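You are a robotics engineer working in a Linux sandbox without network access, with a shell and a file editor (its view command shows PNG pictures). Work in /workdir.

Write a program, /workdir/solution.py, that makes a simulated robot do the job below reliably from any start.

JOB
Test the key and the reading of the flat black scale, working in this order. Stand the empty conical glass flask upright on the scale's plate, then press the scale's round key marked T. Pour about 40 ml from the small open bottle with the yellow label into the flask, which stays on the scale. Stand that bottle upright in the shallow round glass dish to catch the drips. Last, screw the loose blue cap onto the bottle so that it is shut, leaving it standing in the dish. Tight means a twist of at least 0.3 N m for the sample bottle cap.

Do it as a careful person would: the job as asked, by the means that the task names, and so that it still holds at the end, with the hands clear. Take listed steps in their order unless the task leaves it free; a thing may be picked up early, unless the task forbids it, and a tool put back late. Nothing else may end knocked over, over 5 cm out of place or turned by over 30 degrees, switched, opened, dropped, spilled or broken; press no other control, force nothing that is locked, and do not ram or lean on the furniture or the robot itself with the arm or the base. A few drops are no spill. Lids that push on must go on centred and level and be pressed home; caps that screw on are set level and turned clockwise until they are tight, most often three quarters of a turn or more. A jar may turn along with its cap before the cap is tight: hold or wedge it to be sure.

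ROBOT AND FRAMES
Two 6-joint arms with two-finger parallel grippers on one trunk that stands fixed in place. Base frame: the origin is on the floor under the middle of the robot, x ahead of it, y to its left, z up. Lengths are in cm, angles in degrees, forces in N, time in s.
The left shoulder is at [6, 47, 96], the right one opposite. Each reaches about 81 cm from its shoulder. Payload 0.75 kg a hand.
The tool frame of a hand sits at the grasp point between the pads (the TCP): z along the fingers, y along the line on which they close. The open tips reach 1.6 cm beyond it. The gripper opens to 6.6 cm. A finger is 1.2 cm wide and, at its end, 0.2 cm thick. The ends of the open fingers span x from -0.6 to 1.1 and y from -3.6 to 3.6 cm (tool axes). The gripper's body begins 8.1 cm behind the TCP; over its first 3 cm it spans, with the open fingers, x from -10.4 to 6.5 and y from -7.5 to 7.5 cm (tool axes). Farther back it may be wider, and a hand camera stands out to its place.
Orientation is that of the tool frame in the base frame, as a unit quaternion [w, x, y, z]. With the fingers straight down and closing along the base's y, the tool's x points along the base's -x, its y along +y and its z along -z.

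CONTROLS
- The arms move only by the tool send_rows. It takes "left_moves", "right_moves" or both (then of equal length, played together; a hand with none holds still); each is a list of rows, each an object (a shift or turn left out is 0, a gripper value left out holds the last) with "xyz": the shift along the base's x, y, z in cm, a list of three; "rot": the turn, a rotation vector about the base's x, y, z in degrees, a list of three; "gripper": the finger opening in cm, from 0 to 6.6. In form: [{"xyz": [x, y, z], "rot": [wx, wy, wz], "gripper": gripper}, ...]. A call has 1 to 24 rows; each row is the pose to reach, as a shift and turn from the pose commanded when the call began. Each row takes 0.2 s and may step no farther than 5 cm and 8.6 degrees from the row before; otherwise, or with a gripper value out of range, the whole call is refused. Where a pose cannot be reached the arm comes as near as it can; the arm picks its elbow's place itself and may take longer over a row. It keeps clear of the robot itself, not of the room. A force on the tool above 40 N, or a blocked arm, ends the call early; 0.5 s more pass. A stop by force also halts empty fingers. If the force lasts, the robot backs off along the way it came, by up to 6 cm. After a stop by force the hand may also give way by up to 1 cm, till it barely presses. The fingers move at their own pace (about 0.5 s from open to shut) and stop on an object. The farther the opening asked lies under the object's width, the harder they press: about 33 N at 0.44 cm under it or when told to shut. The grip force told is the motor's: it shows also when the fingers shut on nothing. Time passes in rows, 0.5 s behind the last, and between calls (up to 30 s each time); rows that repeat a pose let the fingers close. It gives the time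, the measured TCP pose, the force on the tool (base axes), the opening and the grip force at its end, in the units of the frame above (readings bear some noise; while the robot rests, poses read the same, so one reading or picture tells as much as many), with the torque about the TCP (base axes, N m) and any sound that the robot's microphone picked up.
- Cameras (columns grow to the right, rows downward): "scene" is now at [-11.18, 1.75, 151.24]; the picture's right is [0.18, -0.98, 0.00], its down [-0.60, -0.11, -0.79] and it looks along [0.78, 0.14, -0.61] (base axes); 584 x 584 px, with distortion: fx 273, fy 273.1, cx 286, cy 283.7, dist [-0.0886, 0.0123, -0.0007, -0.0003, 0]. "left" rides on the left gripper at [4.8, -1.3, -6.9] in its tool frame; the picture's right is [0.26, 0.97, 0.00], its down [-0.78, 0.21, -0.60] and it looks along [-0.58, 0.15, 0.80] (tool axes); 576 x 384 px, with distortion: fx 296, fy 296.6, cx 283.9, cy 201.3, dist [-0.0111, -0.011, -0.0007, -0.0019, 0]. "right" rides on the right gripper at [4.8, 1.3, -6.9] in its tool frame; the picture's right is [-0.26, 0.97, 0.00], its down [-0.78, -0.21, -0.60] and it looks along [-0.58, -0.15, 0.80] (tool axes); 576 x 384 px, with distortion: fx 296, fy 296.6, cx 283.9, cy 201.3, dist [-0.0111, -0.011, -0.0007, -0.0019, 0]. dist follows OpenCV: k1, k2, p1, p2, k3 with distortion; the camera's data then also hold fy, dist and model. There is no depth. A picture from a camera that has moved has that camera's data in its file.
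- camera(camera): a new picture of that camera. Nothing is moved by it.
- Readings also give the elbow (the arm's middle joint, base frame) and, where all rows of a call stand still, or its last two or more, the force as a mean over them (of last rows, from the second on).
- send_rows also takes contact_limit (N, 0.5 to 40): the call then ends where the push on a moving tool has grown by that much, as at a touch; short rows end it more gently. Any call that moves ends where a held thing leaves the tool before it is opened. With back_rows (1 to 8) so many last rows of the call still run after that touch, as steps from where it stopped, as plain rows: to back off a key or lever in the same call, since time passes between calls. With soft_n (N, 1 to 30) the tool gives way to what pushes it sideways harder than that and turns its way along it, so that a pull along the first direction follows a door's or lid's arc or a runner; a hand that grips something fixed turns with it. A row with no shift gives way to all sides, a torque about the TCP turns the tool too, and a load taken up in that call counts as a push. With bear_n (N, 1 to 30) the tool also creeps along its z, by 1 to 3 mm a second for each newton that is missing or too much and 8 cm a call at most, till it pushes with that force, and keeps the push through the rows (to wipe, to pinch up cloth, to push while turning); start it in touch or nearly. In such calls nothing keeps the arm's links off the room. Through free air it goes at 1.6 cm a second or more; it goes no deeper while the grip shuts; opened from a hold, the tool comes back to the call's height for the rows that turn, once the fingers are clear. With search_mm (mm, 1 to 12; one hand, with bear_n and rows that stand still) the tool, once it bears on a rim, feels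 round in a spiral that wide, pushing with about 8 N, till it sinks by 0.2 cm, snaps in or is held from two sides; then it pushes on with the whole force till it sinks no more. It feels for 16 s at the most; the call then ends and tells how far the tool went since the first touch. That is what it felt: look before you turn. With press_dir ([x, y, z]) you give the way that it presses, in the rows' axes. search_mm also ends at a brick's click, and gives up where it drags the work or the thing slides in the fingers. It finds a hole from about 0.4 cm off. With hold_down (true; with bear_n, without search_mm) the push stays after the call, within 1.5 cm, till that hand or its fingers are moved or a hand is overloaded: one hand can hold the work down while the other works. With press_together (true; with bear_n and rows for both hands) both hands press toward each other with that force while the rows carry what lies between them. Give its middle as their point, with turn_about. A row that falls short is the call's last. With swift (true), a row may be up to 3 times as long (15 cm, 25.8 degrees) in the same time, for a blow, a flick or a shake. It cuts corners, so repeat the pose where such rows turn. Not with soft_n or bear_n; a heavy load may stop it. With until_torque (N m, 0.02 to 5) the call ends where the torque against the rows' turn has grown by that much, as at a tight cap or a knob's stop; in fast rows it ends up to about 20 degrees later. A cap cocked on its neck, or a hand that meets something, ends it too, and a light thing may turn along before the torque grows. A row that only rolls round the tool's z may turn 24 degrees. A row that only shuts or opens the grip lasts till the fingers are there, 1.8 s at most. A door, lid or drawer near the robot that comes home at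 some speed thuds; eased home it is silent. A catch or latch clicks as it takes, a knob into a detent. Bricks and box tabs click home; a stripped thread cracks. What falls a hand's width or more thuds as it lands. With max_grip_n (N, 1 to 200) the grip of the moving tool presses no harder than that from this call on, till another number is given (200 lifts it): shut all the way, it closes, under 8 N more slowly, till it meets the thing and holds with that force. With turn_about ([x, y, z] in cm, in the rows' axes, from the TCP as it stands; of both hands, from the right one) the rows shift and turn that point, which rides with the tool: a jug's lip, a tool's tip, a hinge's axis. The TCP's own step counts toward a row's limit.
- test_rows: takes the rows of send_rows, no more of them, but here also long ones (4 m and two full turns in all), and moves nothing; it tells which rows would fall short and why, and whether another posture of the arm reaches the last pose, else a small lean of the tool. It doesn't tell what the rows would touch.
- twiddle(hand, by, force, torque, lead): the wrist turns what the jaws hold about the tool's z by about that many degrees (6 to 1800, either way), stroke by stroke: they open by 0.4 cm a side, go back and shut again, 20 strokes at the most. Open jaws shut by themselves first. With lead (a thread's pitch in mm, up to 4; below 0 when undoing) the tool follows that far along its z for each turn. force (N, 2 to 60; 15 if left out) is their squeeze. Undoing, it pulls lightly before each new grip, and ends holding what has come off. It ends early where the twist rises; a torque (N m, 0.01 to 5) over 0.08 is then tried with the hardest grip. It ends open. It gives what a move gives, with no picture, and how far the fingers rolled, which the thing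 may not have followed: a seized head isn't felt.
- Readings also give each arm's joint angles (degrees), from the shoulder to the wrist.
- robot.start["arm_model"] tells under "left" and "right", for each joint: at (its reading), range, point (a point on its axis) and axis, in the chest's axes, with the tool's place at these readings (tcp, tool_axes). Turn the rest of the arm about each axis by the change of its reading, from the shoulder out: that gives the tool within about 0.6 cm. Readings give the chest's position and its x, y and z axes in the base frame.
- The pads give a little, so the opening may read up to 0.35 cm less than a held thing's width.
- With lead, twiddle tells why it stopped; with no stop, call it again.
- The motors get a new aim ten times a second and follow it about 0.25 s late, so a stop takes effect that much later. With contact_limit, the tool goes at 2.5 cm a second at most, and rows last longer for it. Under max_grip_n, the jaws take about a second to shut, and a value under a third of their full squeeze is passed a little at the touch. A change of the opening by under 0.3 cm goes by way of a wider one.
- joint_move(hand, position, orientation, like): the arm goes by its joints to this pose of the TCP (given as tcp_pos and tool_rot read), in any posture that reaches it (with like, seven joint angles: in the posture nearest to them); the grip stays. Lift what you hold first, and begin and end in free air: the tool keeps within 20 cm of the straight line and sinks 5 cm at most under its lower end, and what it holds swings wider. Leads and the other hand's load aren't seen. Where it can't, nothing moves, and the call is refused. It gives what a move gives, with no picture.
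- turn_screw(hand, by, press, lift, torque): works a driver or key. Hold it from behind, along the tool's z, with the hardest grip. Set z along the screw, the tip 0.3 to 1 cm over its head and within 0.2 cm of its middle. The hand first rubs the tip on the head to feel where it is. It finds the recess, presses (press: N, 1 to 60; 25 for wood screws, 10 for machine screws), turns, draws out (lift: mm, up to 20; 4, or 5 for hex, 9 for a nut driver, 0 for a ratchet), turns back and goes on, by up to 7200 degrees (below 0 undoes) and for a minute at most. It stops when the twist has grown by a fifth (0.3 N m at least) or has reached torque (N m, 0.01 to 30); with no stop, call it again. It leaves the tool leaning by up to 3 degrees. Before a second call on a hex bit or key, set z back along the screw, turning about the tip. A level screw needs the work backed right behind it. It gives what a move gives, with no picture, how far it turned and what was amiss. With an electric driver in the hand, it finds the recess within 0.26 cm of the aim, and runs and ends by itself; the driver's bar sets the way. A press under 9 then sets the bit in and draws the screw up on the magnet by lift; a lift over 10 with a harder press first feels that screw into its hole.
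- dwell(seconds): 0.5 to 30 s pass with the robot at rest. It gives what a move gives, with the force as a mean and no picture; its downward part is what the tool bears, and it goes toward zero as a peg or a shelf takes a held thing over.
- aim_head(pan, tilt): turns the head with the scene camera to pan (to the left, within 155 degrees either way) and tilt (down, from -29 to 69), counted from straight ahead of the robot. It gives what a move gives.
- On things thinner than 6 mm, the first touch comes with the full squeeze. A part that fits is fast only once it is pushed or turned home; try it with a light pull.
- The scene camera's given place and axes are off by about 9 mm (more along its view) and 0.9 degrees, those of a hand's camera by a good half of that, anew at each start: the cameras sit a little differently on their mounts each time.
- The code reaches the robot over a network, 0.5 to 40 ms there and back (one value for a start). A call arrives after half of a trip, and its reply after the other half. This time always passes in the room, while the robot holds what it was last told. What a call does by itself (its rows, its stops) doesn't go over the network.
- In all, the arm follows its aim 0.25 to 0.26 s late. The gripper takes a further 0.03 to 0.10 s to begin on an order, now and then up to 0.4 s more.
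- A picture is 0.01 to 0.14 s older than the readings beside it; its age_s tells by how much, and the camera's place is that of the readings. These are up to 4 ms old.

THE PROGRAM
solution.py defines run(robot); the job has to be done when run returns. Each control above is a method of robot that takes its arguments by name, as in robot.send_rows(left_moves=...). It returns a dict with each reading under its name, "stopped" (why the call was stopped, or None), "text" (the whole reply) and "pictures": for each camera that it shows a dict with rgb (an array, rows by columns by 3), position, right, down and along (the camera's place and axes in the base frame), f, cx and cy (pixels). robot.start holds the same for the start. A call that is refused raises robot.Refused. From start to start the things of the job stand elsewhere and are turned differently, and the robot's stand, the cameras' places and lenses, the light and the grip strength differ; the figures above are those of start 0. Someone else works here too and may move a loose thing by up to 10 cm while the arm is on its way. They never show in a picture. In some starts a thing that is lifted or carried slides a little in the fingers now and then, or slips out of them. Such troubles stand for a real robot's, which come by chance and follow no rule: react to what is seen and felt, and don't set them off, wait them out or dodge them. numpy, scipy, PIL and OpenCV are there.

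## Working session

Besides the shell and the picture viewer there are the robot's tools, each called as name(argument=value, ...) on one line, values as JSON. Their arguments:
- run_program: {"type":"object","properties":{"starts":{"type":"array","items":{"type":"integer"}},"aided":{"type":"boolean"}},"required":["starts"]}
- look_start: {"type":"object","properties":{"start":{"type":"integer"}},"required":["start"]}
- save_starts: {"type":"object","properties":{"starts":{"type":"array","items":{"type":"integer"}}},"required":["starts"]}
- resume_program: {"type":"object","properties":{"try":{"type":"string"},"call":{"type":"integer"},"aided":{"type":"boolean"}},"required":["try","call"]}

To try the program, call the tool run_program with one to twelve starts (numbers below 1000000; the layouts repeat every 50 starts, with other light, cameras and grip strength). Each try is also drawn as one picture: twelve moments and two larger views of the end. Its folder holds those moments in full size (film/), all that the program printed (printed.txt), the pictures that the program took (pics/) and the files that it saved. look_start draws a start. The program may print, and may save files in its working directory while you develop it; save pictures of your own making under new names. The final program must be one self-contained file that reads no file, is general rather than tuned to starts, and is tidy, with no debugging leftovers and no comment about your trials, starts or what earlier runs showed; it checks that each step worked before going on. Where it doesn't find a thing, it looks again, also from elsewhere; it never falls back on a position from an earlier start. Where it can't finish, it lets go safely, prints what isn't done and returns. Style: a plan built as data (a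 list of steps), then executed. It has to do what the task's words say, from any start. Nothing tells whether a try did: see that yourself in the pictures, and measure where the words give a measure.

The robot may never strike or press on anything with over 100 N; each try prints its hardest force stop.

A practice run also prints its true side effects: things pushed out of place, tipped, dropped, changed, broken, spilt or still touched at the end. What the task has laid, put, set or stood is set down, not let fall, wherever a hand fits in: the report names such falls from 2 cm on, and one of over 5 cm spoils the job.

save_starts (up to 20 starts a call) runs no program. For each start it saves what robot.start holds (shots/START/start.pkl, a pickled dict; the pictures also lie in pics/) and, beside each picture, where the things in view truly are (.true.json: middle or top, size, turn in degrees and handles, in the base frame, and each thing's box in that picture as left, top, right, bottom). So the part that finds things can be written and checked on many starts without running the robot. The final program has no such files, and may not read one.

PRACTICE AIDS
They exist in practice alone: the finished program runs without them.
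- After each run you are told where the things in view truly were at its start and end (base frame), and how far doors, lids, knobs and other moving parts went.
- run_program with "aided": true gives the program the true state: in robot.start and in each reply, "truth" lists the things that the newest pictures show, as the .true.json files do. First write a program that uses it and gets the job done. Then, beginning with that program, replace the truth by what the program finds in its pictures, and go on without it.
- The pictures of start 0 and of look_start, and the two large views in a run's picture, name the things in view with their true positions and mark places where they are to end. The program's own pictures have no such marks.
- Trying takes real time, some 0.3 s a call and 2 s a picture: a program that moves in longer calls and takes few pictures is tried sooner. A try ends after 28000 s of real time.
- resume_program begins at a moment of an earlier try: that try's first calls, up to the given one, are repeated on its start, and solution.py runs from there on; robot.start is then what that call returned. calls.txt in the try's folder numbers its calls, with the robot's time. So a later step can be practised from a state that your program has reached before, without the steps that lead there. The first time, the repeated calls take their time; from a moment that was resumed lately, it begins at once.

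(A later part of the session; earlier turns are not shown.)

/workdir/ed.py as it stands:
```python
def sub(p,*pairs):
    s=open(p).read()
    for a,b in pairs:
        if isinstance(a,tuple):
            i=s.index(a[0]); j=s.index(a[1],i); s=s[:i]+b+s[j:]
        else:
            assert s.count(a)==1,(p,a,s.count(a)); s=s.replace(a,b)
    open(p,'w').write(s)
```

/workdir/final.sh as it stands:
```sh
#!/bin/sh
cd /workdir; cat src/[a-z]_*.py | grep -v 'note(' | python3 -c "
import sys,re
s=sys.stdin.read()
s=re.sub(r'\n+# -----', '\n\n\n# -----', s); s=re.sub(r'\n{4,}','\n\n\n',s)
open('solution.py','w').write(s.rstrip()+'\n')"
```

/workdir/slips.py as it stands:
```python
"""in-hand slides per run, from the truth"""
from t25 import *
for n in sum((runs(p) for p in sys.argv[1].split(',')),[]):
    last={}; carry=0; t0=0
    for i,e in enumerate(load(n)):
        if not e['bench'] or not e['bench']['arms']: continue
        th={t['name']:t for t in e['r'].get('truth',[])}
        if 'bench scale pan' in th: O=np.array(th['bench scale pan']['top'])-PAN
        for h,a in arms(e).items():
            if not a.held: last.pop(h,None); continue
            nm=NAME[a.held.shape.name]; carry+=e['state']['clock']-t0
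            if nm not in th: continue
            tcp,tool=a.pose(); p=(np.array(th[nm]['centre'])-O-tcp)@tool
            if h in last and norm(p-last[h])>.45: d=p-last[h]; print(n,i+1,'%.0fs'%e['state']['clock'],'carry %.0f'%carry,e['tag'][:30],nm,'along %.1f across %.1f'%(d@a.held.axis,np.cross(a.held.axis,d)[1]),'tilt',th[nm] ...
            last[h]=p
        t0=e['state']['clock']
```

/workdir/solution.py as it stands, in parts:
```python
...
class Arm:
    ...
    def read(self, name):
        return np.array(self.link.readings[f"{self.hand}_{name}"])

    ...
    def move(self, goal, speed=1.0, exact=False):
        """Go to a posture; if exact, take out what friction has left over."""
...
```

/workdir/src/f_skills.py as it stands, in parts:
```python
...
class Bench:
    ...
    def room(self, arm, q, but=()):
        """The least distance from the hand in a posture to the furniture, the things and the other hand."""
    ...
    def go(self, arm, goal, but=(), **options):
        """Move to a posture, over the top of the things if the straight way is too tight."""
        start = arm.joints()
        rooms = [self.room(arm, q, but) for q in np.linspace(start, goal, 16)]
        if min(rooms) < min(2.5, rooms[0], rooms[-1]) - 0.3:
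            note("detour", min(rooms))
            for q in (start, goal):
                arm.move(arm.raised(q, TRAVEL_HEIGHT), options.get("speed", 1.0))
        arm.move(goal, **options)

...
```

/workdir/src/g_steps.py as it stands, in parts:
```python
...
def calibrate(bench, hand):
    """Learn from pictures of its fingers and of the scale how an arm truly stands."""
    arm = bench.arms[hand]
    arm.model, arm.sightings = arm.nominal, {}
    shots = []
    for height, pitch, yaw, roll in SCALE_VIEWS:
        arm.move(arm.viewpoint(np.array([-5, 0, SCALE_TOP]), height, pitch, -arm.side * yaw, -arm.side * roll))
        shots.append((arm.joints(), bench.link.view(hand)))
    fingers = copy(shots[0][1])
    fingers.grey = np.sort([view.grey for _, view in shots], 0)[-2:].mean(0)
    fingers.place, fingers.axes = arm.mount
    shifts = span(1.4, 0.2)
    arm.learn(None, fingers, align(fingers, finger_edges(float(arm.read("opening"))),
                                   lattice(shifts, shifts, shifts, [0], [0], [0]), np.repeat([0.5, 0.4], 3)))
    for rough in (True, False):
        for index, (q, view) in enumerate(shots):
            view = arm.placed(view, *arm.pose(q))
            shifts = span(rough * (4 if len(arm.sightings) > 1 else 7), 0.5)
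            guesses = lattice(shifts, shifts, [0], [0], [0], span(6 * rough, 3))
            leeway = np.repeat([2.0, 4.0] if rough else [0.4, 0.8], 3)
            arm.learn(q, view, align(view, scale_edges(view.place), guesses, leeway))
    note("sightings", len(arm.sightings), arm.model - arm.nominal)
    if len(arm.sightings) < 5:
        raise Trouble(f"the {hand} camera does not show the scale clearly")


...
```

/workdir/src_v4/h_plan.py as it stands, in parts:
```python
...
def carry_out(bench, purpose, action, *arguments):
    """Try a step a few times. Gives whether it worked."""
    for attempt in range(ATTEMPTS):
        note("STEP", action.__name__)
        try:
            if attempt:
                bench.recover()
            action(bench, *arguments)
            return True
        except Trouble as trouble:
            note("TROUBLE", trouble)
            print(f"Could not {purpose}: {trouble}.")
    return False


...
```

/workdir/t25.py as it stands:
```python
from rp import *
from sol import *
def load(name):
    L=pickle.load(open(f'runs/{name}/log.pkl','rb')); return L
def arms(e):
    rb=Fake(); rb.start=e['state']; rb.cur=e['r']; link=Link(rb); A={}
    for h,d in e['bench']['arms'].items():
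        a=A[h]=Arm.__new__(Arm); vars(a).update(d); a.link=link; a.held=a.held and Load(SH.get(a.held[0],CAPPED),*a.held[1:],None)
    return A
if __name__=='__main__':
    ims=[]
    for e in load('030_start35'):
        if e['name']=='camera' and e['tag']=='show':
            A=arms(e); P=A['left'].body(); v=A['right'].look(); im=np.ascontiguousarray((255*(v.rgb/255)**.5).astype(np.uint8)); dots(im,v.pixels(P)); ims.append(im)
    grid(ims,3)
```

```bash
cd /workdir
grep -n "def runs" -A3 *.py | head; timeout 550 python3 slips.py '037_*,038_*,039_*,04*' 2>&1 | cut -c1-170
```

```text
rp.py:27:def runs(p): return sorted((os.path.basename(d) for d in glob.glob(f'runs/{p}')),key=lambda n:(n[:3],int(n.split('start')[1])))
rp.py-28-def label(im,t): cv2.putText(im,str(t),(5,15),0,.5,(255,0,0),1); return im
037_start34 156 263s carry 86 stand_bottle/set_down/hover/go sample bottle along -0.5 across 0.2 tilt 8 10 z 9.2 op 5.39 32.8 
037_start66 156 275s carry 92 stand_bottle/set_down/hover/go sample bottle along -0.5 across -0.1 tilt 4 0 z 7.3 op 5.41 21.6 
037_start68 117 204s carry 28 pour/play sample bottle along -17.1 across -0.6 tilt 90 1 z 2.8 op 0.0 22.2 stopped in row 17 (right hand): the held
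038_start0 63 125s carry 6 stand_flask/set_down/hover/go/ conical flask along -2.3 across -0.4 tilt 1 0 z 11.4 op 3.53 32.7 
038_start0 64 128s carry 9 stand_flask/set_down/hover/go/ conical flask along 0.5 across -0.0 tilt 2 1 z 10.1 op 3.49 32.8 
038_start71 187 304s carry 99 lay_cap/find/look_at/go/play sample bottle cap along -0.6 across 0.1 tilt 12 13 z 17.3 op 4.97 32.9 
039_start52 150 252s carry 81 stand_bottle/set_down/hover/go sample bottle along -0.5 across 0.0 tilt 9 11 z 8.9 op 5.41 28.3 
039_start53 127 217s carry 31 pour/play sample bottle along -16.6 across -10.7 tilt 90 27 z 2.8 op 0.0 22.0 stopped in row 16 (right hand): the held
040_start64 141 244s carry 66 pour/dash/play sample bottle along -0.6 across 0.1 tilt 64 65 z 17.4 op 5.42 31.8 
040_start78 121 206s carry 30 pour/play sample bottle along -0.4 across -0.1 tilt 28 27 z 19.2 op 5.4 25.2 
040_start78 154 250s carry 73 stand_bottle/set_down/hover/go sample bottle along -0.4 across 0.3 tilt 16 23 z 8.6 op 5.4 25.3 
040_start83 162 263s carry 86 stand_bottle/find/look_at/go/p sample bottle along -0.7 across 0.2 tilt 29 30 z 10.7 op 5.42 19.0 
040_start84 156 258s carry 54 pour/pick/check_grip/set_down/ sample bottle along -3.5 across 0.1 tilt 2 0 z 6.1 op 3.93 31.8 
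041_start84 68 130s carry 6 stand_flask/set_down/hover/go/ conical flask along -1.7 across 0.3 tilt 4 0 z 13.2 op 3.53 32.9 
042_start152 119 207s carry 29 pour/play sample bottle along -13.6 across 0.3 tilt 0 2 z 4.7 op 0.0 23.4 stopped in row 11 (right hand): the held
042_start152 157 266s carry 57 pour/dash/play sample bottle along -0.2 across 0.6 tilt 65 64 z 17.8 op 5.4 32.1 
042_start166 69 133s carry 6 stand_flask/set_down/hover/go/ conical flask along -2.4 across 0.1 tilt 3 0 z 10.6 op 3.56 29.8 
042_start166 137 238s carry 56 pour/dash/play sample bottle along -0.5 across 0.4 tilt 65 65 z 17.7 op 5.41 29.7 
042_start166 159 268s carry 87 stand_bottle/set_down/hover/go sample bottle along -0.6 across -0.0 tilt 9 9 z 11.7 op 5.41 29.8 
042_start172 135 235s carry 45 pour/poise/play sample bottle along -0.5 across 0.0 tilt 63 64 z 17.4 op 5.41 33.2 
042_start172 157 260s carry 70 stand_bottle/find/look_at/go/p sample bottle along -0.5 across -0.0 tilt 26 30 z 15.0 op 5.41 32.8 
043_start172 156 258s carry 71 stand_bottle/find/look_at/go/p sample bottle along -0.4 across 0.2 tilt 32 30 z 15.7 op 5.41 32.8 
043_start185 125 222s carry 35 pour/play sample bottle along -0.5 across 0.0 tilt 19 21 z 12.5 op 5.41 30.5 
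043_start185 162 280s carry 92 pour/dash/play sample bottle along -0.5 across 0.1 tilt 63 64 z 17.2 op 5.41 30.5 
044_start151 72 145s carry 16 stand_flask/set_down/play conical flask along 0.2 across -0.4 tilt 1 2 z 11.5 op 3.1 27.2 
044_start151 172 297s carry 45 pour/play sample bottle along -15.7 across 6.5 tilt 84 2 z 3.2 op 0.0 26.0 stopped in row 15 (right hand): the held
044_start158 153 251s carry 72 stand_bottle/set_down/hover/go sample bottle along -0.4 across 0.3 tilt 22 22 z 12.9 op 5.4 26.9 
044_start158 198 322s carry 108 lay_cap/play sample bottle cap along -0.5 across -0.1 tilt 18 18 z 12.4 op 4.97 26.8 
044_start188 152 252s carry 77 stand_bottle/find/look_at/go/p sample bottle along -0.6 across 0.2 tilt 24 29 z 15.4 op 5.4 32.7 
```

```bash
cd /workdir && rm -rf src_v5 && cp -r src src_v5 && ./final.sh && python3 -m py_compile solution.py && wc solution.py && (python3 -m pyflakes solution.py 2>&1 | head) ; awk 'length>120{print FILENAME": "FNR": "length}' solution.py; grep -n "note\|open(\|truth\|pickle" solution.py; sed -n 1,25p solution.py; cat src/c_view.py src/c_view_display.py | cut -c1-200
```

```text
 1435  8038 64012 solution.py
python3.13: No module named pyflakes
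"""Weigh about 40 ml of a sample into a flask, stand the bottle in its dish and cap it.

Lengths are in cm and angles in degrees. Places are given in the bench frame: its origin lies on
the table under the middle of the scale, x points from the display to the scale's back, z is up.
Each arm learns where it stands in that frame from its own camera's pictures of the scale.
"""
from contextlib import suppress
from copy import copy
from dataclasses import dataclass
from itertools import product

import cv2
import numpy as np
from scipy.ndimage import gaussian_filter1d, map_coordinates
from scipy.optimize import least_squares
from scipy.spatial.distance import cdist
from scipy.spatial.transform import Rotation


# ---------------------------------------------------------------- geometry

UP = np.array([0.0, 0.0, 1.0])


class Trouble(Exception):

# ---------------------------------------------------------------- pictures

TABLE_HEIGHT = 90.0
TABLE_FRONT, TABLE_BACK = -21.0, 9.5
SCALE_HALF = np.array([11.0, 8.47])
SCALE_TOP, SCALE_RIM = 1.8, 1.7
PAN = np.array([1.8, 0.0, SCALE_TOP])
DISPLAY = np.array([-8.6, 0.0, 1.85])
DISPLAY_HALF = np.array([1.2, 3.0])
KEY = np.array([-8.6, -5.5, 2.1])
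GLOW = 0.24  # pixels by which a bright area spreads into a dark one


class View:
    """A picture with its camera's place and axes, and a mask of what the fingers leave free."""

    def __init__(self, picture):
        self.rgb = np.asarray(picture["rgb"], np.float32)
        self.grey = self.rgb.mean(2)
        self.free = np.ones(self.grey.shape, np.uint8)
        self.focal = np.array([picture["f"], picture["fy"]])
        self.centre = np.array([picture["cx"], picture["cy"]])
        self.distortion = picture["dist"][:4]
        self.place = np.array(picture["position"], float)
        axes = np.c_[picture["right"], picture["down"], picture["along"]]
        self.axes = Rotation.from_matrix(axes).as_matrix()

    def moved(self, change):
        """The camera's pose after a shift and a turn (six numbers, or rows of six)."""
        return self.place + change[..., :3], rotation(change[..., 3:]) @ self.axes

    def pixels(self, points, pose=None):
        place, axes = pose or (self.place, self.axes)
        seen = (points - place[..., None, :]) @ axes
        depth = np.maximum(seen[..., 2], 0.3)
        x, y = seen[..., 0] / depth, seen[..., 1] / depth
        k1, k2, p1, p2 = self.distortion
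        r2 = np.minimum(x * x + y * y, 3)
        gain = 1 + r2 * (k1 + k2 * r2) + 2 * (p1 * y + p2 * x)
        return np.stack([x * gain + p2 * r2, y * gain + p1 * r2], -1) * self.focal + self.centre

    def hide(self, points):
        """Mask what lies behind the body that the points span."""
        corners = cv2.convexHull(self.pixels(points).clip(-2000, 2000).astype(np.int32))
        cv2.fillConvexPoly(self.free, corners, 0)
        cv2.polylines(self.free, [corners], True, 0, 9)

    def flat(self, xs, ys, height):
        """The picture redrawn on a level plane, with x down the rows and y along them."""
        pixels = self.pixels(lattice(xs, ys, [height]))
        return sample(self.grey, pixels).reshape(len(xs), len(ys))


def sample(image, pixels, order=1):
    return map_coordinates(image, [pixels[..., 1], pixels[..., 0]], order=order)


def across(tangents):
    return unit(tangents[..., ::-1] * [-1, 1])


def edge(start, end, count, bright):
    """Points of a straight edge, each with a neighbour along it and one on its bright side."""
    points = np.linspace(start, end, count)
    along = unit(points[-1] - points[0])
    return np.stack([points, points + 0.05 * along, points + 0.05 * np.array(bright)])


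def scale_edges(eye):
    """Edges of the display, the table's back and the plate, less those seen against its shadow."""
    (x, _, z), (deep, wide), (long, broad) = DISPLAY, DISPLAY_HALF, SCALE_HALF
    edges = []
    if eye[0] > -long - 3:
        edges.append(edge([-long, -6, SCALE_RIM], [-long, 6, SCALE_RIM], 16, [-1, 0, 0]))
    for s in (1, -1):
        edges += [edge([x + s * deep, -2.6, z], [x + s * deep, 2.6, z], 12, [-s, 0, 0]),
                  edge([x - 0.8, s * wide, z], [x + 0.8, s * wide, z], 8, [0, -s, 0]),
                  edge([TABLE_BACK, s * 13, 0], [TABLE_BACK, s * 38, 0], 16, [-1, 0, 0])]
        if s * eye[1] < broad + 3:
            edges.append(edge([-8.5, s * broad, SCALE_RIM], [6, s * broad, SCALE_RIM], 24, [0, s, 0]))
    return np.concatenate(edges, 1)


FINGER_LINES = np.array([
    [[-0.155, -0.03, 1.58], [-2.83, 0.69, -6.0]],
    [[0.805, 0.22, 1.58], [2.37, 3.36, -6.0]],
    [[-0.155, -0.03, 1.58], [0.805, -0.025, 1.58]],
])
FINGER_HULL = np.vstack([*FINGER_LINES, [[-2.8, 3.4, -6], [2.4, 0.7, -5], [3.3, 2.5, -5.2]]])


def on_finger(points, side, opening):
    """Tool coordinates of points that are counted from a finger's inner face."""
    return (np.array(points) + [0, opening / 2, 0]) * [1, side, 1]


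def finger_edges(opening):
    """The outline of both fingers in the tool frame, as the hand's own camera sees it."""
    edges = []
    for side in (1, -1):
        (a, b), (c, d), (e, f) = on_finger(FINGER_LINES, side, opening)
        edges += [edge(a + 0.03 * (b - a), a + 0.55 * (b - a), 20, [-1, 0, 0]),
                  edge(c + 0.03 * (d - c), c + 0.4 * (d - c), 20, [1, 0, 0]),
                  edge(e + 0.2 * (f - e), e + 0.8 * (f - e), 8, [0, 0, 1])]
    return np.concatenate(edges, 1)


def edge_normals(view, edges):
    at, ahead, bright = view.pixels(edges)
    normals = across(ahead - at)
    return at, normals * np.sign(((bright - at) * normals).sum(1))[:, None]


def trace_edges(view, edges, reach):
    """Near each edge point, the pixel where the picture steps most steeply from dark to bright."""
    at, normals = edge_normals(view, edges)
    steps = span(reach + 2, 0.25)
    lines = at[:, None] + normals[:, None] * steps[:, None]
    grey = np.mean([sample(view.grey, lines + k * across(normals)[:, None]) for k in (-1, 0, 1)], 0)
    slopes = 4 * gaussian_filter1d(grey, 3, axis=1, order=1)[:, 8:-8]
    clear = sample(view.free, lines, 0).all(1) & (slopes.max(1) > 8)
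    return at + normals * (steps[slopes.argmax(1) + 8, None] + GLOW), normals, clear


def align(view, edges, guesses, leeway):
    """Move the view's camera till the edges fit its picture. Gives the pose's covariance or None."""
    normals = 4 * edge_normals(view, edges)[1]
    at = view.pixels(edges[0], view.moved(guesses))
    step = sample(view.grey, at + normals, 0) - sample(view.grey, at - normals, 0)
    shown = sample(view.free, at + normals, 0) * sample(view.free, at - normals, 0)
    best = guesses[(np.clip(step, -60, 60) * shown).sum(1).argmax()]
    view.place, view.axes = view.moved(best)
    for reach in (10, 6, 3, 2):
        found, normals, clear = trace_edges(view, edges, reach)

        def misfit(change):
            gaps = (view.pixels(edges[0], view.moved(change)) - found) * normals
            return np.r_[gaps[clear].sum(1), 0.3 * (best + change) / leeway]

        fit = least_squares(misfit, np.zeros(6), loss="cauchy", f_scale=max(0.4, reach / 5))
        view.place, view.axes = view.moved(fit.x)
        best = best + fit.x
    fitting = (abs(fit.fun[:-6]) < 0.7).sum()
    if fitting < max(45, 0.7 * clear.sum()):
        return None
    return 0.5**2 * np.linalg.inv(fit.jac.T @ fit.jac + np.diag((0.3 / leeway) ** 2))


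def find_bench(view):
    """Origin and heading of the bench frame from the head camera's picture, or None."""
    xs, ys = np.arange(10, 100, 0.4), np.arange(-55, 55, 0.4)
    above = np.log(view.flat(xs, ys, TABLE_HEIGHT + SCALE_TOP) + 20)
    patch = span(14, 0.4)
    matches = []
    for yaw in span(30, 1.5):
        points = (lattice(patch, patch, [0]) @ about_z(yaw))[:, :2]
        dark = (abs(points) < SCALE_HALF).all(1) | (points[:, 0] > TABLE_BACK - 1.5)
        bright = ~dark | (abs(points - DISPLAY[:2]) < DISPLAY_HALF).all(1)
        pattern = bright.reshape(len(patch), -1).astype(np.float32)
        _, score, _, (j, i) = cv2.minMaxLoc(cv2.matchTemplate(above, pattern, cv2.TM_CCOEFF_NORMED))
        matches.append((score, xs[i] + 14, ys[j] + 14, yaw))
    score, x, y, yaw = max(matches)
    return (np.array([x, y, TABLE_HEIGHT]), yaw) if score > 0.75 else None


# The display's ten digits and its "g", eight dots wide each.
GLYPHS = np.hsplit(np.array([[" .+#".index(dot) for dot in row] for row in [
    "  .++.      ..     ...    .+..      ...   .....   ..+.   ......   .....   ..+           ",
    " +##+#.   .+#+   .+++++ .+####.    .##.  +##+++  .##+++  ++++++. .++++.  +##+++         ",
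    ".##..#+.  +##+   +#+.+#..#...#+.   +##.  +#+..   +#..+.  ...+#+..##..++..##..+#.  .     ",
    ".#+  +#.  ..#+   ..  +#. .  .##.  +++#+ .++.    .#+         .#+ .#+  +#..#+  +#..++++++.",
    "+#.  +#.   .#+      .##.   .+#.  .#..#+ .##+++. .#+.++.    .++   ++.+#+ .#+  +#.+#+.+#+.",
    "+#.  +#.   .#+     .+#+   .+#+.  ++ .#. .++++++..##++#+.   +#.   .##+#. .#+.+##.#+. .++.",
    "+#.  +#.   .#+    .+#+     ..++.+#. +#+  .   +#..#+..+#.  .##   .#+..++. .++++#.#+   ++.",
    "+#+  +#.   .#+   .+#.    .   +#.+#++###+     +#..#+  +#.  .#+   .#+  +#.  .. +#.++   ++.",
    ".#+ .##.   .##. .+#+... ++. .##.....+##..++..##..++. +#.  +#.   .#+..+#. .+ .##.++. .#+.",
    " +#+##.  .+###++.###+++..+#+##+     .#+ .+#+##+  .+++#+   ++.   .+#++#+ .+#+##. .++++#+.",
    "  .++.    .............. .+++.      ...   ....    .++..   ..      .+..    .++.   ....++.",
    "                                                                                ... .++ ",
    "                                                                                .+++++. ",
]], float), 11)
GLYPH_DOT = 0.1456


def printed(grams):
    """The dots of the display when it shows that weight."""
    text = np.hstack([GLYPHS[int(digit)] for digit in str(grams)] + [np.zeros((13, 5)), GLYPHS[10]])
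    return np.pad(text, ((0, 0), ((39 - text.shape[1]) // 2,) * 2)).ravel()


def read_display(view):
    """The grams that the display shows in a view, or None if it is not legible."""
    dots = DISPLAY - GLYPH_DOT * lattice(np.arange(13) - 6.6, np.arange(39) - 19.1, [0])
    shifts = lattice(span(0.6, 0.05), span(0.6, 0.05), [0])
    seen, known = (unit(rows - rows.mean(1, keepdims=True)) for rows in
                   (-sample(view.grey, view.pixels(dots + shifts[:, None])), np.array([*map(printed, range(400))])))
    likeness = (seen @ known.T).max(0)
    note("  read", int(likeness.argmax()), np.sort(likeness)[-2:])
    return int(likeness.argmax()) if likeness.max() > 0.8 else None
```

```bash
cd /workdir && python3 - <<'E'
from ed import sub
sub('src/h_plan.py',('        except Trouble as trouble:','        except (Trouble, ValueError) as trouble:'))
E
./final.sh && python3 - <<'E'
import ast,re
s=open('/workdir/solution.py').read(); t=ast.parse(s)
names=set()
for n in ast.walk(t):
    if isinstance(n,(ast.FunctionDef,ast.ClassDef)): names.add(n.name)
    if isinstance(n,(ast.Import,ast.ImportFrom)): names|={a.asname or a.name for a in n.names}
    if isinstance(n,ast.Name) and isinstance(n.ctx,ast.Store): names.add(n.id)
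print('once:',[n for n in names if len(re.findall(r'\b'+n+r'\b',s))<2])
for f in ast.walk(t):
    if isinstance(f,ast.FunctionDef):
        st={n.id for n in ast.walk(f) if isinstance(n,ast.Name) and isinstance(n.ctx,ast.Store)}|{a.arg for a in f.args.args}
        ld={n.id for n in ast.walk(f) if isinstance(n,ast.Name) and isinstance(n.ctx,ast.Load)}
        if st-ld-{'_','self'}: print(f.name,st-ld)
E
grep -n "but=\|, but" solution.py; sha1sum solution.py
```

```text
once: []
calibrate {'index', '_'}
831:    def room(self, arm, q, but=()):
843:    def roomiest(self, arm, make, options, but=(), enough=2.0):
848:                spare = [min(self.room(arm, q, but), ease(q)) for q in make(*option)]
859:    def go(self, arm, goal, but=(), **options):
862:        rooms = [self.room(arm, q, but) for q in np.linspace(start, goal, 16)]
6f16c89283447ae1e8565ba6affb9fa5ecb86523  solution.py
```

```bash
cd /workdir && grep -n "\.go(" src/*.py | cut -c1-170 && python3 - <<'E'
from ed import sub
sub('src/g_steps.py',('        for index, (q, view) in enumerate(shots):','        for q, view in shots:'))
sub('src/f_skills.py',
('    def go(self, arm, goal, but=(), **options):','    def go(self, arm, goal, speed=1.0):'),
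('[self.room(arm, q, but) for q in np.linspace(start, goal, 16)]','[self.room(arm, q) for q in np.linspace(start, goal, 16)]'),
('TRAVEL_HEIGHT), options.get("speed", 1.0))','TRAVEL_HEIGHT), speed)'),
('        arm.move(goal, **options)','        arm.move(goal, speed)'))
E
./build.sh devtail.py && N=TROUBLE python3 dry.py 0:16 1 2>&1 | tail -5; ./final.sh && python3 -m py_compile solution.py && sha1sum solution.py
```

```text
src/f_skills.py:93:        self.go(arm, arm.posture(np.array([-14, 32 * arm.side, TRAVEL_HEIGHT]), 70, easy=True))
src/f_skills.py:100:        self.go(arm, arm.viewpoint(target, *self.roomiest(arm, lambda *o: [arm.viewpoint(target, *o)], options)))
src/f_skills.py:106:            self.go(arm, arm.viewpoint(np.array([-7, y * arm.side, 0]), TRAVEL_HEIGHT, 60 if arm.held else 85))
src/f_skills.py:166:        self.go(arm, self.approach(arm, foot, *grasp)[0])
src/f_skills.py:204:        self.go(arm, arm.upright(foot + height * UP, yaw), speed=0.6)
src/g_steps.py:79:        bench.go(bench.left, q)
src/g_steps.py:112:    bench.go(arm, high)
e686eb35456bdc61ab3e4806a799838f17e4af6f  solution.py
```

run_program(starts=[204,206,209,215,218,224,229,231], aided=false)

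```text
start 204: the program ran to its end; ended at 501 s after 298 calls; force stops 0; side effects: none; picture: runs/045_start204/film.png
truly, at the start (base frame, cm): conical flask middle [45.4, 29.2, 97.2], turned 124.0 degrees; bench scale pan top [50.8, 0.0, 91.8], turned -90.0 degrees; bench scale tare button middle [40.4, -5.5, 91.9], slid to -0.0 (shut 0.0, open 0.2); sample bottle middle [49.9, -22.6, 94.7], turned 54.0 degrees; glass dish middle [36.7, -20.3, 90.7], turned 16.0 degrees; hood light switch middle [50.9, 45.0, 130.0], turned to 14.0 degrees (shut -14.0, open 14.0); fan switch middle [50.9, 45.0, 137.0], turned to 14.0 degrees (shut -14.0, open 14.0); memory module middle [68.8, -45.9, 93.3], turned -116.0 degrees
truly, at the end (base frame, cm): conical flask middle [50.7, 0.4, 99.0], turned 99.0 degrees; bench scale pan top [50.8, 0.0, 91.8], turned -90.0 degrees; bench scale tare button middle [40.4, -5.5, 91.9], slid to -0.0 (shut 0.0, open 0.2); sample bottle middle [37.4, -19.9, 95.1], turned 28.0 degrees; glass dish middle [37.0, -20.1, 90.7], turned 17.0 degrees; sample bottle cap middle [37.4, -19.9, 98.9], turned -104.0 degrees; hood light switch middle [50.9, 45.0, 130.0], turned to 14.0 degrees (shut -14.0, open 14.0); fan switch middle [50.9, 45.0, 137.0], turned to 14.0 degrees (shut -14.0, open 14.0); waste bottle cap middle [71.5, 21.5, 106.4], turned -90.0 degrees; memory module middle [67.9, -42.8, 91.9], turned -116.0 degrees; bench scale middle [49.0, 0.0, 90.9], turned -90.0 degrees; waste bottle middle [71.5, 21.5, 98.6], turned -90.0 degrees; memory module middle [68.5, -44.0, 91.9], turned -116.0 degrees; memory module middle [68.8, -45.9, 93.3], turned -116.0 degrees; wash bottle middle [72.6, 32.5, 100.5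], turned -30.0 degrees; memory module middle [66.2, -14.5, 90.5], turned -85.0 degrees
truly, parts that move: bench scale tare button slides from 0 (shut) to 2 (open) mm: -0 at the start, -0 to 1.6 on the way, -0 at the end; hood light switch turns from -14 (shut) to 14 (open) degrees: 14 at the start, 14 to 14 on the way, 14 at the end; fan switch turns from -14 (shut) to 14 (open) degrees: 14 at the start, 14 to 14 on the way, 14 at the end; stirrer switch turns from -14 (shut) to 14 (open) degrees: -14 at the start, -14 to -14 on the way, -14 at the end; stirrer speed dial turns from 0 (shut) to 270 (open) degrees: 0 at the start, 0 to 0 on the way, 0 at the end; right waste cupboard door turns from 0 (shut) to 108 (open) degrees: 0 at the start, 0 to 0 on the way, 0 at the end
The scale shows 39 g.
The cap is tight after 355 degrees; the wrist reads 0.57 N m.
The flask stands on the scale, which shows 39 g.
The job is done.

start 206: the program ran to its end; ended at 505 s after 301 calls; force stops 0; side effects: none; picture: runs/045_start206/film.png
truly, at the start (base frame, cm): conical flask middle [47.4, 30.9, 97.2], turned 6.0 degrees; bench scale pan top [50.8, 10.0, 91.8], turned -90.0 degrees; sample bottle middle [48.7, -10.9, 94.7], turned -84.0 degrees; glass dish middle [36.3, -21.3, 90.7], turned -72.0 degrees; hood light switch middle [50.9, 55.0, 130.0], turned to 14.0 degrees (shut -14.0, open 14.0); fan switch middle [50.9, 55.0, 137.0], turned to 14.0 degrees (shut -14.0, open 14.0)
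truly, at the end (base frame, cm): conical flask middle [48.6, 7.4, 99.0], turned -15.0 degrees; bench scale pan top [50.8, 10.0, 91.8], turned -90.0 degrees; bench scale tare button middle [40.4, 4.5, 91.9], slid to -0.0 (shut 0.0, open 0.2); sample bottle middle [36.8, -21.0, 95.1], turned -70.0 degrees; glass dish middle [36.4, -21.2, 90.7], turned -72.0 degrees; sample bottle cap middle [36.8, -21.0, 99.0], turned -104.0 degrees; hood light switch middle [50.9, 55.0, 130.0], turned to 14.0 degrees (shut -14.0, open 14.0); fan switch middle [50.9, 55.0, 137.0], turned to 14.0 degrees (shut -14.0, open 14.0); waste bottle cap middle [71.5, 31.5, 106.4], turned -90.0 degrees; memory module middle [67.9, -32.8, 91.9], turned -116.0 degrees; bench scale middle [49.0, 10.0, 90.9], turned -90.0 degrees; memory module middle [68.5, -34.0, 91.9], turned -116.0 degrees; memory module middle [68.8, -35.9, 93.3], turned -116.0 degrees; waste bottle middle [71.5, 31.5, 98.6], turned -90.0 degrees; memory module middle [66.2, -4.5, 90.5], turned -85.0 degrees; wash bottle middle [72.6, 42.5, 100.5], turned -30.0 degrees
truly, parts that move: hood light switch turns from -14 (shut) to 14 (open) degrees: 14 at the start, 14 to 14 on the way, 14 at the end; fan switch turns from -14 (shut) to 14 (open) degrees: 14 at the start, 14 to 14 on the way, 14 at the end; bench scale tare button slides from 0 (shut) to 2 (open) mm: -0 at the start, -0 to 0.9 on the way, -0 at the end; stirrer speed dial turns from 0 (shut) to 270 (open) degrees: 0 at the start, 0 to 0 on the way, 0 at the end; stirrer switch turns from -14 (shut) to 14 (open) degrees: -14 at the start, -14 to -14 on the way, -14 at the end
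The scale shows 41 g.
The cap is tight after 354 degrees; the wrist reads 0.58 N m.
The flask stands on the scale, which shows 41 g.
The job is done.

start 209: the program ran to its end; ended at 619 s after 386 calls; force stops 0; side effects: none; picture: runs/045_start209/film.png
truly, at the start (base frame, cm): conical flask middle [42.5, 16.9, 97.2], turned -112.0 degrees; bench scale pan top [50.8, 0.0, 91.8], turned -90.0 degrees; bench scale tare button middle [40.4, -5.5, 91.9], slid to -0.0 (shut 0.0, open 0.2); sample bottle middle [54.0, -19.0, 94.7], turned 139.0 degrees; glass dish middle [37.1, -25.2, 90.7], turned -75.0 degrees; hood light switch middle [50.9, 45.0, 130.0], turned to 14.0 degrees (shut -14.0, open 14.0); fan switch middle [50.9, 45.0, 137.0], turned to 14.0 degrees (shut -14.0, open 14.0); memory module middle [68.8, -45.9, 93.3], turned -116.0 degrees; memory module middle [67.9, -42.8, 91.9], turned -116.0 degrees
truly, at the end (base frame, cm): conical flask middle [51.3, -0.7, 99.0], turned -120.0 degrees; bench scale pan top [50.8, 0.0, 91.8], turned -90.0 degrees; bench scale tare button middle [40.4, -5.5, 91.9], slid to -0.0 (shut 0.0, open 0.2); sample bottle middle [37.5, -25.4, 95.1], turned 139.0 degrees; glass dish middle [37.7, -25.5, 90.7], turned -76.0 degrees; sample bottle cap middle [37.5, -25.4, 98.9], turned -117.0 degrees; hood light switch middle [50.9, 45.0, 130.0], turned to 14.0 degrees (shut -14.0, open 14.0); fan switch middle [50.9, 45.0, 137.0], turned to 14.0 degrees (shut -14.0, open 14.0); waste bottle cap middle [71.5, 21.5, 106.4], turned -90.0 degrees; memory module middle [67.9, -42.8, 91.9], turned -116.0 degrees; bench scale middle [49.0, 0.0, 90.9], turned -90.0 degrees; waste bottle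 middle [71.5, 21.5, 98.6], turned -90.0 degrees; memory module middle [68.5, -44.0, 91.9], turned -116.0 degrees; memory module middle [68.8, -45.9, 93.3], turned -116.0 degrees; wash bottle middle [72.6, 32.5, 100.5], turned -30.0 degrees; memory module middle [66.2, -14.5, 90.5], turned -85.0 degrees
truly, parts that move: bench scale tare button slides from 0 (shut) to 2 (open) mm: -0 at the start, -0 to 2 on the way, -0 at the end; hood light switch turns from -14 (shut) to 14 (open) degrees: 14 at the start, 14 to 14 on the way, 14 at the end; fan switch turns from -14 (shut) to 14 (open) degrees: 14 at the start, 14 to 14 on the way, 14 at the end; stirrer speed dial turns from 0 (shut) to 270 (open) degrees: 0 at the start, 0 to 0 on the way, 0 at the end
Could not pour about 40 ml into the flask: the bottle has slid in the fingers.
The scale shows 40 g.
The cap is tight after 364 degrees; the wrist reads 0.58 N m.
The flask stands on the scale, which shows 40 g.
The job is done.

start 215: the program ran to its end; ended at 590 s after 349 calls; force stops 0; side effects: none; picture: runs/045_start215/film.png
truly, at the start (base frame, cm): conical flask middle [51.0, 27.2, 97.2], turned 55.0 degrees; bench scale pan top [60.8, 0.0, 91.8], turned -90.0 degrees; sample bottle middle [56.9, -28.7, 94.7], turned 173.0 degrees; glass dish middle [47.7, -22.7, 90.7], turned -111.0 degrees; hood light switch middle [60.9, 45.0, 130.0], turned to 14.0 degrees (shut -14.0, open 14.0); fan switch middle [60.9, 45.0, 137.0], turned to 14.0 degrees (shut -14.0, open 14.0)
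truly, at the end (base frame, cm): conical flask middle [58.1, -2.3, 99.0], turned 38.0 degrees; bench scale pan top [60.8, 0.0, 91.8], turned -90.0 degrees; bench scale tare button middle [50.4, -5.5, 91.9], slid to -0.0 (shut 0.0, open 0.2); sample bottle middle [48.2, -22.9, 95.1], turned 151.0 degrees; glass dish middle [47.9, -22.5, 90.7], turned -108.0 degrees; sample bottle cap middle [48.2, -22.9, 98.9], turned -103.0 degrees; hood light switch middle [60.9, 45.0, 130.0], turned to 14.0 degrees (shut -14.0, open 14.0); fan switch middle [60.9, 45.0, 137.0], turned to 14.0 degrees (shut -14.0, open 14.0); waste bottle cap middle [81.5, 21.5, 106.4], turned -90.0 degrees; memory module middle [77.9, -42.8, 91.9], turned -116.0 degrees; bench scale middle [59.0, 0.0, 90.9], turned -90.0 degrees; memory module middle [78.5, -44.0, 91.9], turned -116.0 degrees; waste bottle middle [81.5, 21.5, 98.6], turned -90.0 degrees; memory module middle [78.8, -45.9, 93.3], turned -116.0 degrees; wash bottle middle [82.6, 32.5, 100.5], turned -30.0 degrees; slotted board rack middle [79.4, -44.7, 91.5], turned -116.0 degrees
truly, parts that move: hood light switch turns from -14 (shut) to 14 (open) degrees: 14 at the start, 14 to 14 on the way, 14 at the end; fan switch turns from -14 (shut) to 14 (open) degrees: 14 at the start, 14 to 14 on the way, 14 at the end; bench scale tare button slides from 0 (shut) to 2 (open) mm: -0 at the start, -0 to 1.3 on the way, -0 at the end; stirrer speed dial turns from 0 (shut) to 270 (open) degrees: 0 at the start, 0 to 0 on the way, 0 at the end; right waste cupboard door turns from 0 (shut) to 108 (open) degrees: 0 at the start, 0 to 0 on the way, 0 at the end
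The scale shows 41 g.
The cap is tight after 355 degrees; the wrist reads 0.63 N m.
The flask stands on the scale, which shows 41 g.
The job is done.

start 218: the program ran to its end; ended at 509 s after 299 calls; force stops 0; side effects: none; picture: runs/045_start218/film.png
truly, at the start (base frame, cm): conical flask middle [41.6, 22.5, 97.2], turned 154.0 degrees; bench scale pan top [45.8, 5.0, 91.8], turned -90.0 degrees; bench scale tare button middle [35.4, -0.5, 91.9], slid to -0.0 (shut 0.0, open 0.2); sample bottle middle [50.6, -17.9, 94.7], turned -48.0 degrees; glass dish middle [28.3, -10.1, 90.7], turned -165.0 degrees; hood light switch middle [45.9, 50.0, 130.0], turned to 14.0 degrees (shut -14.0, open 14.0); fan switch middle [45.9, 50.0, 137.0], turned to 14.0 degrees (shut -14.0, open 14.0); memory module middle [63.8, -40.9, 93.3], turned -116.0 degrees; memory module middle [62.9, -37.8, 91.9], turned -116.0 degrees; memory module middle [63.5, -39.0, 91.9], turned -116.0 degrees; flow cell middle [66.8, -52.8, 94.3], turned -112.0 degrees; memory module middle [64.9, -41.3, 92.0], turned -116.0 degrees; white vent plug middle [70.8, -45.2, 103.4], turned -90.0 degrees; waste bottle cap middle [66.5, 26.5, 106.4], turned -90.0 degrees; white vent plug middle [70.0, -40.0, 101.4], turned -90.0 degrees; slotted board rack middle [64.4, -39.7, 91.5], turned -116.0 degrees
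truly, at the end (base frame, cm): conical flask middle [46.0, 5.0, 99.0], turned 142.0 degrees; bench scale pan top [45.8, 5.0, 91.8], turned -90.0 degrees; bench scale tare button middle [35.4, -0.5, 91.9], slid to -0.0 (shut 0.0, open 0.2); sample bottle middle [28.7, -9.5, 95.1], turned -28.0 degrees; glass dish middle [28.4, -10.0, 90.7], turned -165.0 degrees; sample bottle cap middle [28.7, -9.5, 99.0], turned -13.0 degrees; hood light switch middle [45.9, 50.0, 130.0], turned to 14.0 degrees (shut -14.0, open 14.0); fan switch middle [45.9, 50.0, 137.0], turned to 14.0 degrees (shut -14.0, open 14.0); waste bottle cap middle [66.5, 26.5, 106.4], turned -90.0 degrees; memory module middle [62.9, -37.8, 91.9], turned -116.0 degrees; bench scale middle [44.0, 5.0, 90.9], turned -90.0 degrees; waste bottle middle [66.5, 26.5, 98.6], turned -90.0 degrees; memory module middle [63.5, -39.0, 91.9], turned -116.0 degrees; memory module middle [63.8, -40.9, 93.3], turned -116.0 degrees; wash bottle middle [67.6, 37.5, 100.5], turned -30.0 degrees; memory module middle [61.2, -9.5, 90.5], turned -85.0 degrees
truly, parts that move: bench scale tare button slides from 0 (shut) to 2 (open) mm: -0 at the start, -0 to 2 on the way, -0 at the end; hood light switch turns from -14 (shut) to 14 (open) degrees: 14 at the start, 14 to 14 on the way, 14 at the end; fan switch turns from -14 (shut) to 14 (open) degrees: 14 at the start, 14 to 14 on the way, 14 at the end; stirrer speed dial turns from 0 (shut) to 270 (open) degrees: 0 at the start, 0 to 0 on the way, 0 at the end; right waste cupboard door turns from 0 (shut) to 108 (open) degrees: 0 at the start, 0 to 0 on the way, 0 at the end
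The scale shows 40 g.
The cap is tight after 361 degrees; the wrist reads 0.58 N m.
The flask stands on the scale, which shows 40 g.
The job is done.

start 224: the program ran to its end; ended at 563 s after 336 calls; force stops 0; side effects: none; picture: runs/045_start224/film.png
truly, at the start (base frame, cm): conical flask middle [38.4, 22.6, 97.2], turned 56.0 degrees; bench scale pan top [45.8, 5.0, 91.8], turned -90.0 degrees; bench scale tare button middle [35.4, -0.5, 91.9], slid to -0.0 (shut 0.0, open 0.2); sample bottle middle [47.7, -9.6, 94.7], turned -71.0 degrees; glass dish middle [34.2, -27.4, 90.7], turned 105.0 degrees; hood light switch middle [45.9, 50.0, 130.0], turned to 14.0 degrees (shut -14.0, open 14.0); fan switch middle [45.9, 50.0, 137.0], turned to 14.0 degrees (shut -14.0, open 14.0); memory module middle [63.8, -40.9, 93.3], turned -116.0 degrees; memory module middle [62.9, -37.8, 91.9], turned -116.0 degrees; memory module middle [63.5, -39.0, 91.9], turned -116.0 degrees; flow cell middle [66.8, -52.8, 94.3], turned -112.0 degrees; memory module middle [64.9, -41.3, 92.0], turned -116.0 degrees; white vent plug middle [70.8, -45.2, 103.4], turned -90.0 degrees; waste bottle cap middle [66.5, 26.5, 106.4], turned -90.0 degrees; white vent plug middle [70.0, -40.0, 101.4], turned -90.0 degrees; slotted board rack middle [64.4, -39.7, 91.5], turned -116.0 degrees
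truly, at the end (base frame, cm): conical flask middle [45.5, 4.8, 99.0], turned 45.0 degrees; bench scale pan top [45.8, 5.0, 91.8], turned -90.0 degrees; bench scale tare button middle [35.4, -0.5, 91.9], slid to -0.0 (shut 0.0, open 0.2); sample bottle middle [35.0, -27.3, 95.1], turned -78.0 degrees; glass dish middle [35.0, -27.3, 90.7], turned 105.0 degrees; sample bottle cap middle [35.0, -27.3, 99.0], turned -116.0 degrees; hood light switch middle [45.9, 50.0, 130.0], turned to 14.0 degrees (shut -14.0, open 14.0); fan switch middle [45.9, 50.0, 137.0], turned to 14.0 degrees (shut -14.0, open 14.0); waste bottle cap middle [66.5, 26.5, 106.4], turned -90.0 degrees; memory module middle [62.9, -37.8, 91.9], turned -116.0 degrees; bench scale middle [44.0, 5.0, 90.9], turned -90.0 degrees; memory module middle [63.5, -39.0, 91.9], turned -116.0 degrees; waste bottle middle [66.5, 26.5, 98.6], turned -90.0 degrees; memory module middle [63.8, -40.9, 93.3], turned -116.0 degrees; wash bottle middle [67.6, 37.5, 100.5], turned -30.0 degrees; memory module middle [61.2, -9.5, 90.5], turned -85.0 degrees
truly, parts that move: bench scale tare button slides from 0 (shut) to 2 (open) mm: -0 at the start, -0 to 0.9 on the way, -0 at the end; hood light switch turns from -14 (shut) to 14 (open) degrees: 14 at the start, 14 to 14 on the way, 14 at the end; fan switch turns from -14 (shut) to 14 (open) degrees: 14 at the start, 14 to 14 on the way, 14 at the end
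The scale shows 41 g.
The cap is tight after 356 degrees; the wrist reads 0.58 N m.
The flask stands on the scale, which shows 41 g.
The job is done.

start 229: the program ran to its end; ended at 598 s after 358 calls; force stops 0; side effects: none; picture: runs/045_start229/film.png
truly, at the start (base frame, cm): conical flask middle [46.8, 23.9, 97.2], turned 24.0 degrees; bench scale pan top [50.8, 5.0, 91.8], turned -90.0 degrees; bench scale tare button middle [40.4, -0.5, 91.9], slid to -0.0 (shut 0.0, open 0.2); sample bottle middle [44.2, -10.5, 94.7], turned -51.0 degrees; glass dish middle [38.5, -26.8, 90.7], turned -21.0 degrees; hood light switch middle [50.9, 50.0, 130.0], turned to 14.0 degrees (shut -14.0, open 14.0); fan switch middle [50.9, 50.0, 137.0], turned to 14.0 degrees (shut -14.0, open 14.0)
truly, at the end (base frame, cm): conical flask middle [50.3, 4.3, 99.0], turned 9.0 degrees; bench scale pan top [50.8, 5.0, 91.8], turned -90.0 degrees; bench scale tare button middle [40.4, -0.5, 91.9], slid to -0.0 (shut 0.0, open 0.2); sample bottle middle [38.9, -26.9, 95.1], turned -60.0 degrees; glass dish middle [38.6, -26.7, 90.7], turned -20.0 degrees; sample bottle cap middle [38.9, -26.9, 98.9], turned -111.0 degrees; hood light switch middle [50.9, 50.0, 130.0], turned to 14.0 degrees (shut -14.0, open 14.0); fan switch middle [50.9, 50.0, 137.0], turned to 14.0 degrees (shut -14.0, open 14.0); waste bottle cap middle [71.5, 26.5, 106.4], turned -90.0 degrees; memory module middle [67.9, -37.8, 91.9], turned -116.0 degrees; bench scale middle [49.0, 5.0, 90.9], turned -90.0 degrees; memory module middle [68.5, -39.0, 91.9], turned -116.0 degrees; waste bottle middle [71.5, 26.5, 98.6], turned -90.0 degrees; memory module middle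 [68.8, -40.9, 93.3], turned -116.0 degrees; wash bottle middle [72.6, 37.5, 100.5], turned -30.0 degrees; memory module middle [66.2, -9.5, 90.5], turned -85.0 degrees
truly, parts that move: bench scale tare button slides from 0 (shut) to 2 (open) mm: -0 at the start, -0 to 2 on the way, -0 at the end; hood light switch turns from -14 (shut) to 14 (open) degrees: 14 at the start, 14 to 14 on the way, 14 at the end; fan switch turns from -14 (shut) to 14 (open) degrees: 14 at the start, 14 to 14 on the way, 14 at the end; stirrer speed dial turns from 0 (shut) to 270 (open) degrees: 0 at the start, 0 to 0 on the way, 0 at the end; stirrer switch turns from -14 (shut) to 14 (open) degrees: -14 at the start, -14 to -14 on the way, -14 at the end
The scale shows 41 g.
The cap is tight after 353 degrees; the wrist reads 0.59 N m.
The flask stands on the scale, which shows 41 g.
The job is done.

start 231: the program ran to its end; ended at 577 s after 349 calls; force stops 0; side effects: none; picture: runs/045_start231/film.png
truly, at the start (base frame, cm): conical flask middle [42.8, 24.6, 97.2], turned -38.0 degrees; bench scale pan top [55.8, 5.0, 91.8], turned -90.0 degrees; sample bottle middle [56.2, -19.5, 94.7], turned -160.0 degrees; glass dish middle [37.2, -24.3, 90.7], turned -91.0 degrees; hood light switch middle [55.9, 50.0, 130.0], turned to 14.0 degrees (shut -14.0, open 14.0); fan switch middle [55.9, 50.0, 137.0], turned to 14.0 degrees (shut -14.0, open 14.0)
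truly, at the end (base frame, cm): conical flask middle [53.0, 2.4, 99.0], turned -50.0 degrees; bench scale pan top [55.8, 5.0, 91.8], turned -90.0 degrees; bench scale tare button middle [45.4, -0.5, 91.9], slid to -0.0 (shut 0.0, open 0.2); sample bottle middle [37.7, -24.3, 95.1], turned -150.0 degrees; glass dish middle [37.9, -24.1, 90.7], turned -91.0 degrees; sample bottle cap middle [37.7, -24.3, 98.9], turned -121.0 degrees; hood light switch middle [55.9, 50.0, 130.0], turned to 14.0 degrees (shut -14.0, open 14.0); fan switch middle [55.9, 50.0, 137.0], turned to 14.0 degrees (shut -14.0, open 14.0); waste bottle cap middle [76.5, 26.5, 106.4], turned -90.0 degrees; memory module middle [72.9, -37.8, 91.9], turned -116.0 degrees; bench scale middle [54.0, 5.0, 90.9], turned -90.0 degrees; memory module middle [73.5, -39.0, 91.9], turned -116.0 degrees; waste bottle middle [76.5, 26.5, 98.6], turned -90.0 degrees; memory module middle [73.8, -40.9, 93.3], turned -116.0 degrees; wash bottle middle [77.6, 37.5, 100.5], turned -30.0 degrees; memory module middle [71.2, -9.5, 90.5], turned -85.0 degrees
truly, parts that move: hood light switch turns from -14 (shut) to 14 (open) degrees: 14 at the start, 14 to 14 on the way, 14 at the end; fan switch turns from -14 (shut) to 14 (open) degrees: 14 at the start, 14 to 14 on the way, 14 at the end; bench scale tare button slides from 0 (shut) to 2 (open) mm: -0 at the start, -0 to 2 on the way, -0 at the end; right waste cupboard door turns from 0 (shut) to 108 (open) degrees: 0 at the start, 0 to 0 on the way, 0 at the end
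The scale shows 41 g.
The cap is tight after 375 degrees; the wrist reads 0.62 N m.
The flask stands on the scale, which shows 41 g.
The job is done.
```

```bash
cd /workdir; sha1sum solution.py; wc -l solution.py; ls
```

```text
e686eb35456bdc61ab3e4806a799838f17e4af6f  solution.py
1435 solution.py
__pycache__
build.sh
dev.py
devtail.py
dry.py
e1.py
e10.py
e11.py
e12.py
e13.py
e14.py
e15.py
e16.py
e17.py
e18.py
e19.py
e2.py
e3.py
e4.py
e5.py
e6.py
e7.py
e8.py
e9.py
ed.py
errfit.py
final.sh
force.py
g1.py
g2.py
kin.py
kin2.py
lag.py
lay.py
m.py
mont.py
pics
pose_fit.py
pours.py
res.py
rp.py
runs
sh.py
shi.py
shots
slips.py
sol.py
solution.py
src
src_v1
src_v2
src_v3
src_v4
src_v5
start0
state.py
t1.py
t10.py
t11.py
t12.py
t13.py
t14.py
t15.py
t16.py
t17.py
t18.py
t19.py
t2.py
t20.py
t21.py
t22.py
t23.py
t24.py
t25.py
t26.py
t27.py
t28.py
t29.py
t3.py
t30.py
t31.py
t32.py
t32b.py
t33.py
t34.py
t35.py
t36.py
t37.py
t38.py
t39.py
t4.py
t40.py
t41.py
t42.py
t43.py
t44.py
t45.py
t46.py
t47.py
t48.py
t49.py
t5.py
t50.py
t51.py
t52.py
t6.py
t7.py
t8.py
t9.py
tab.py
v
```

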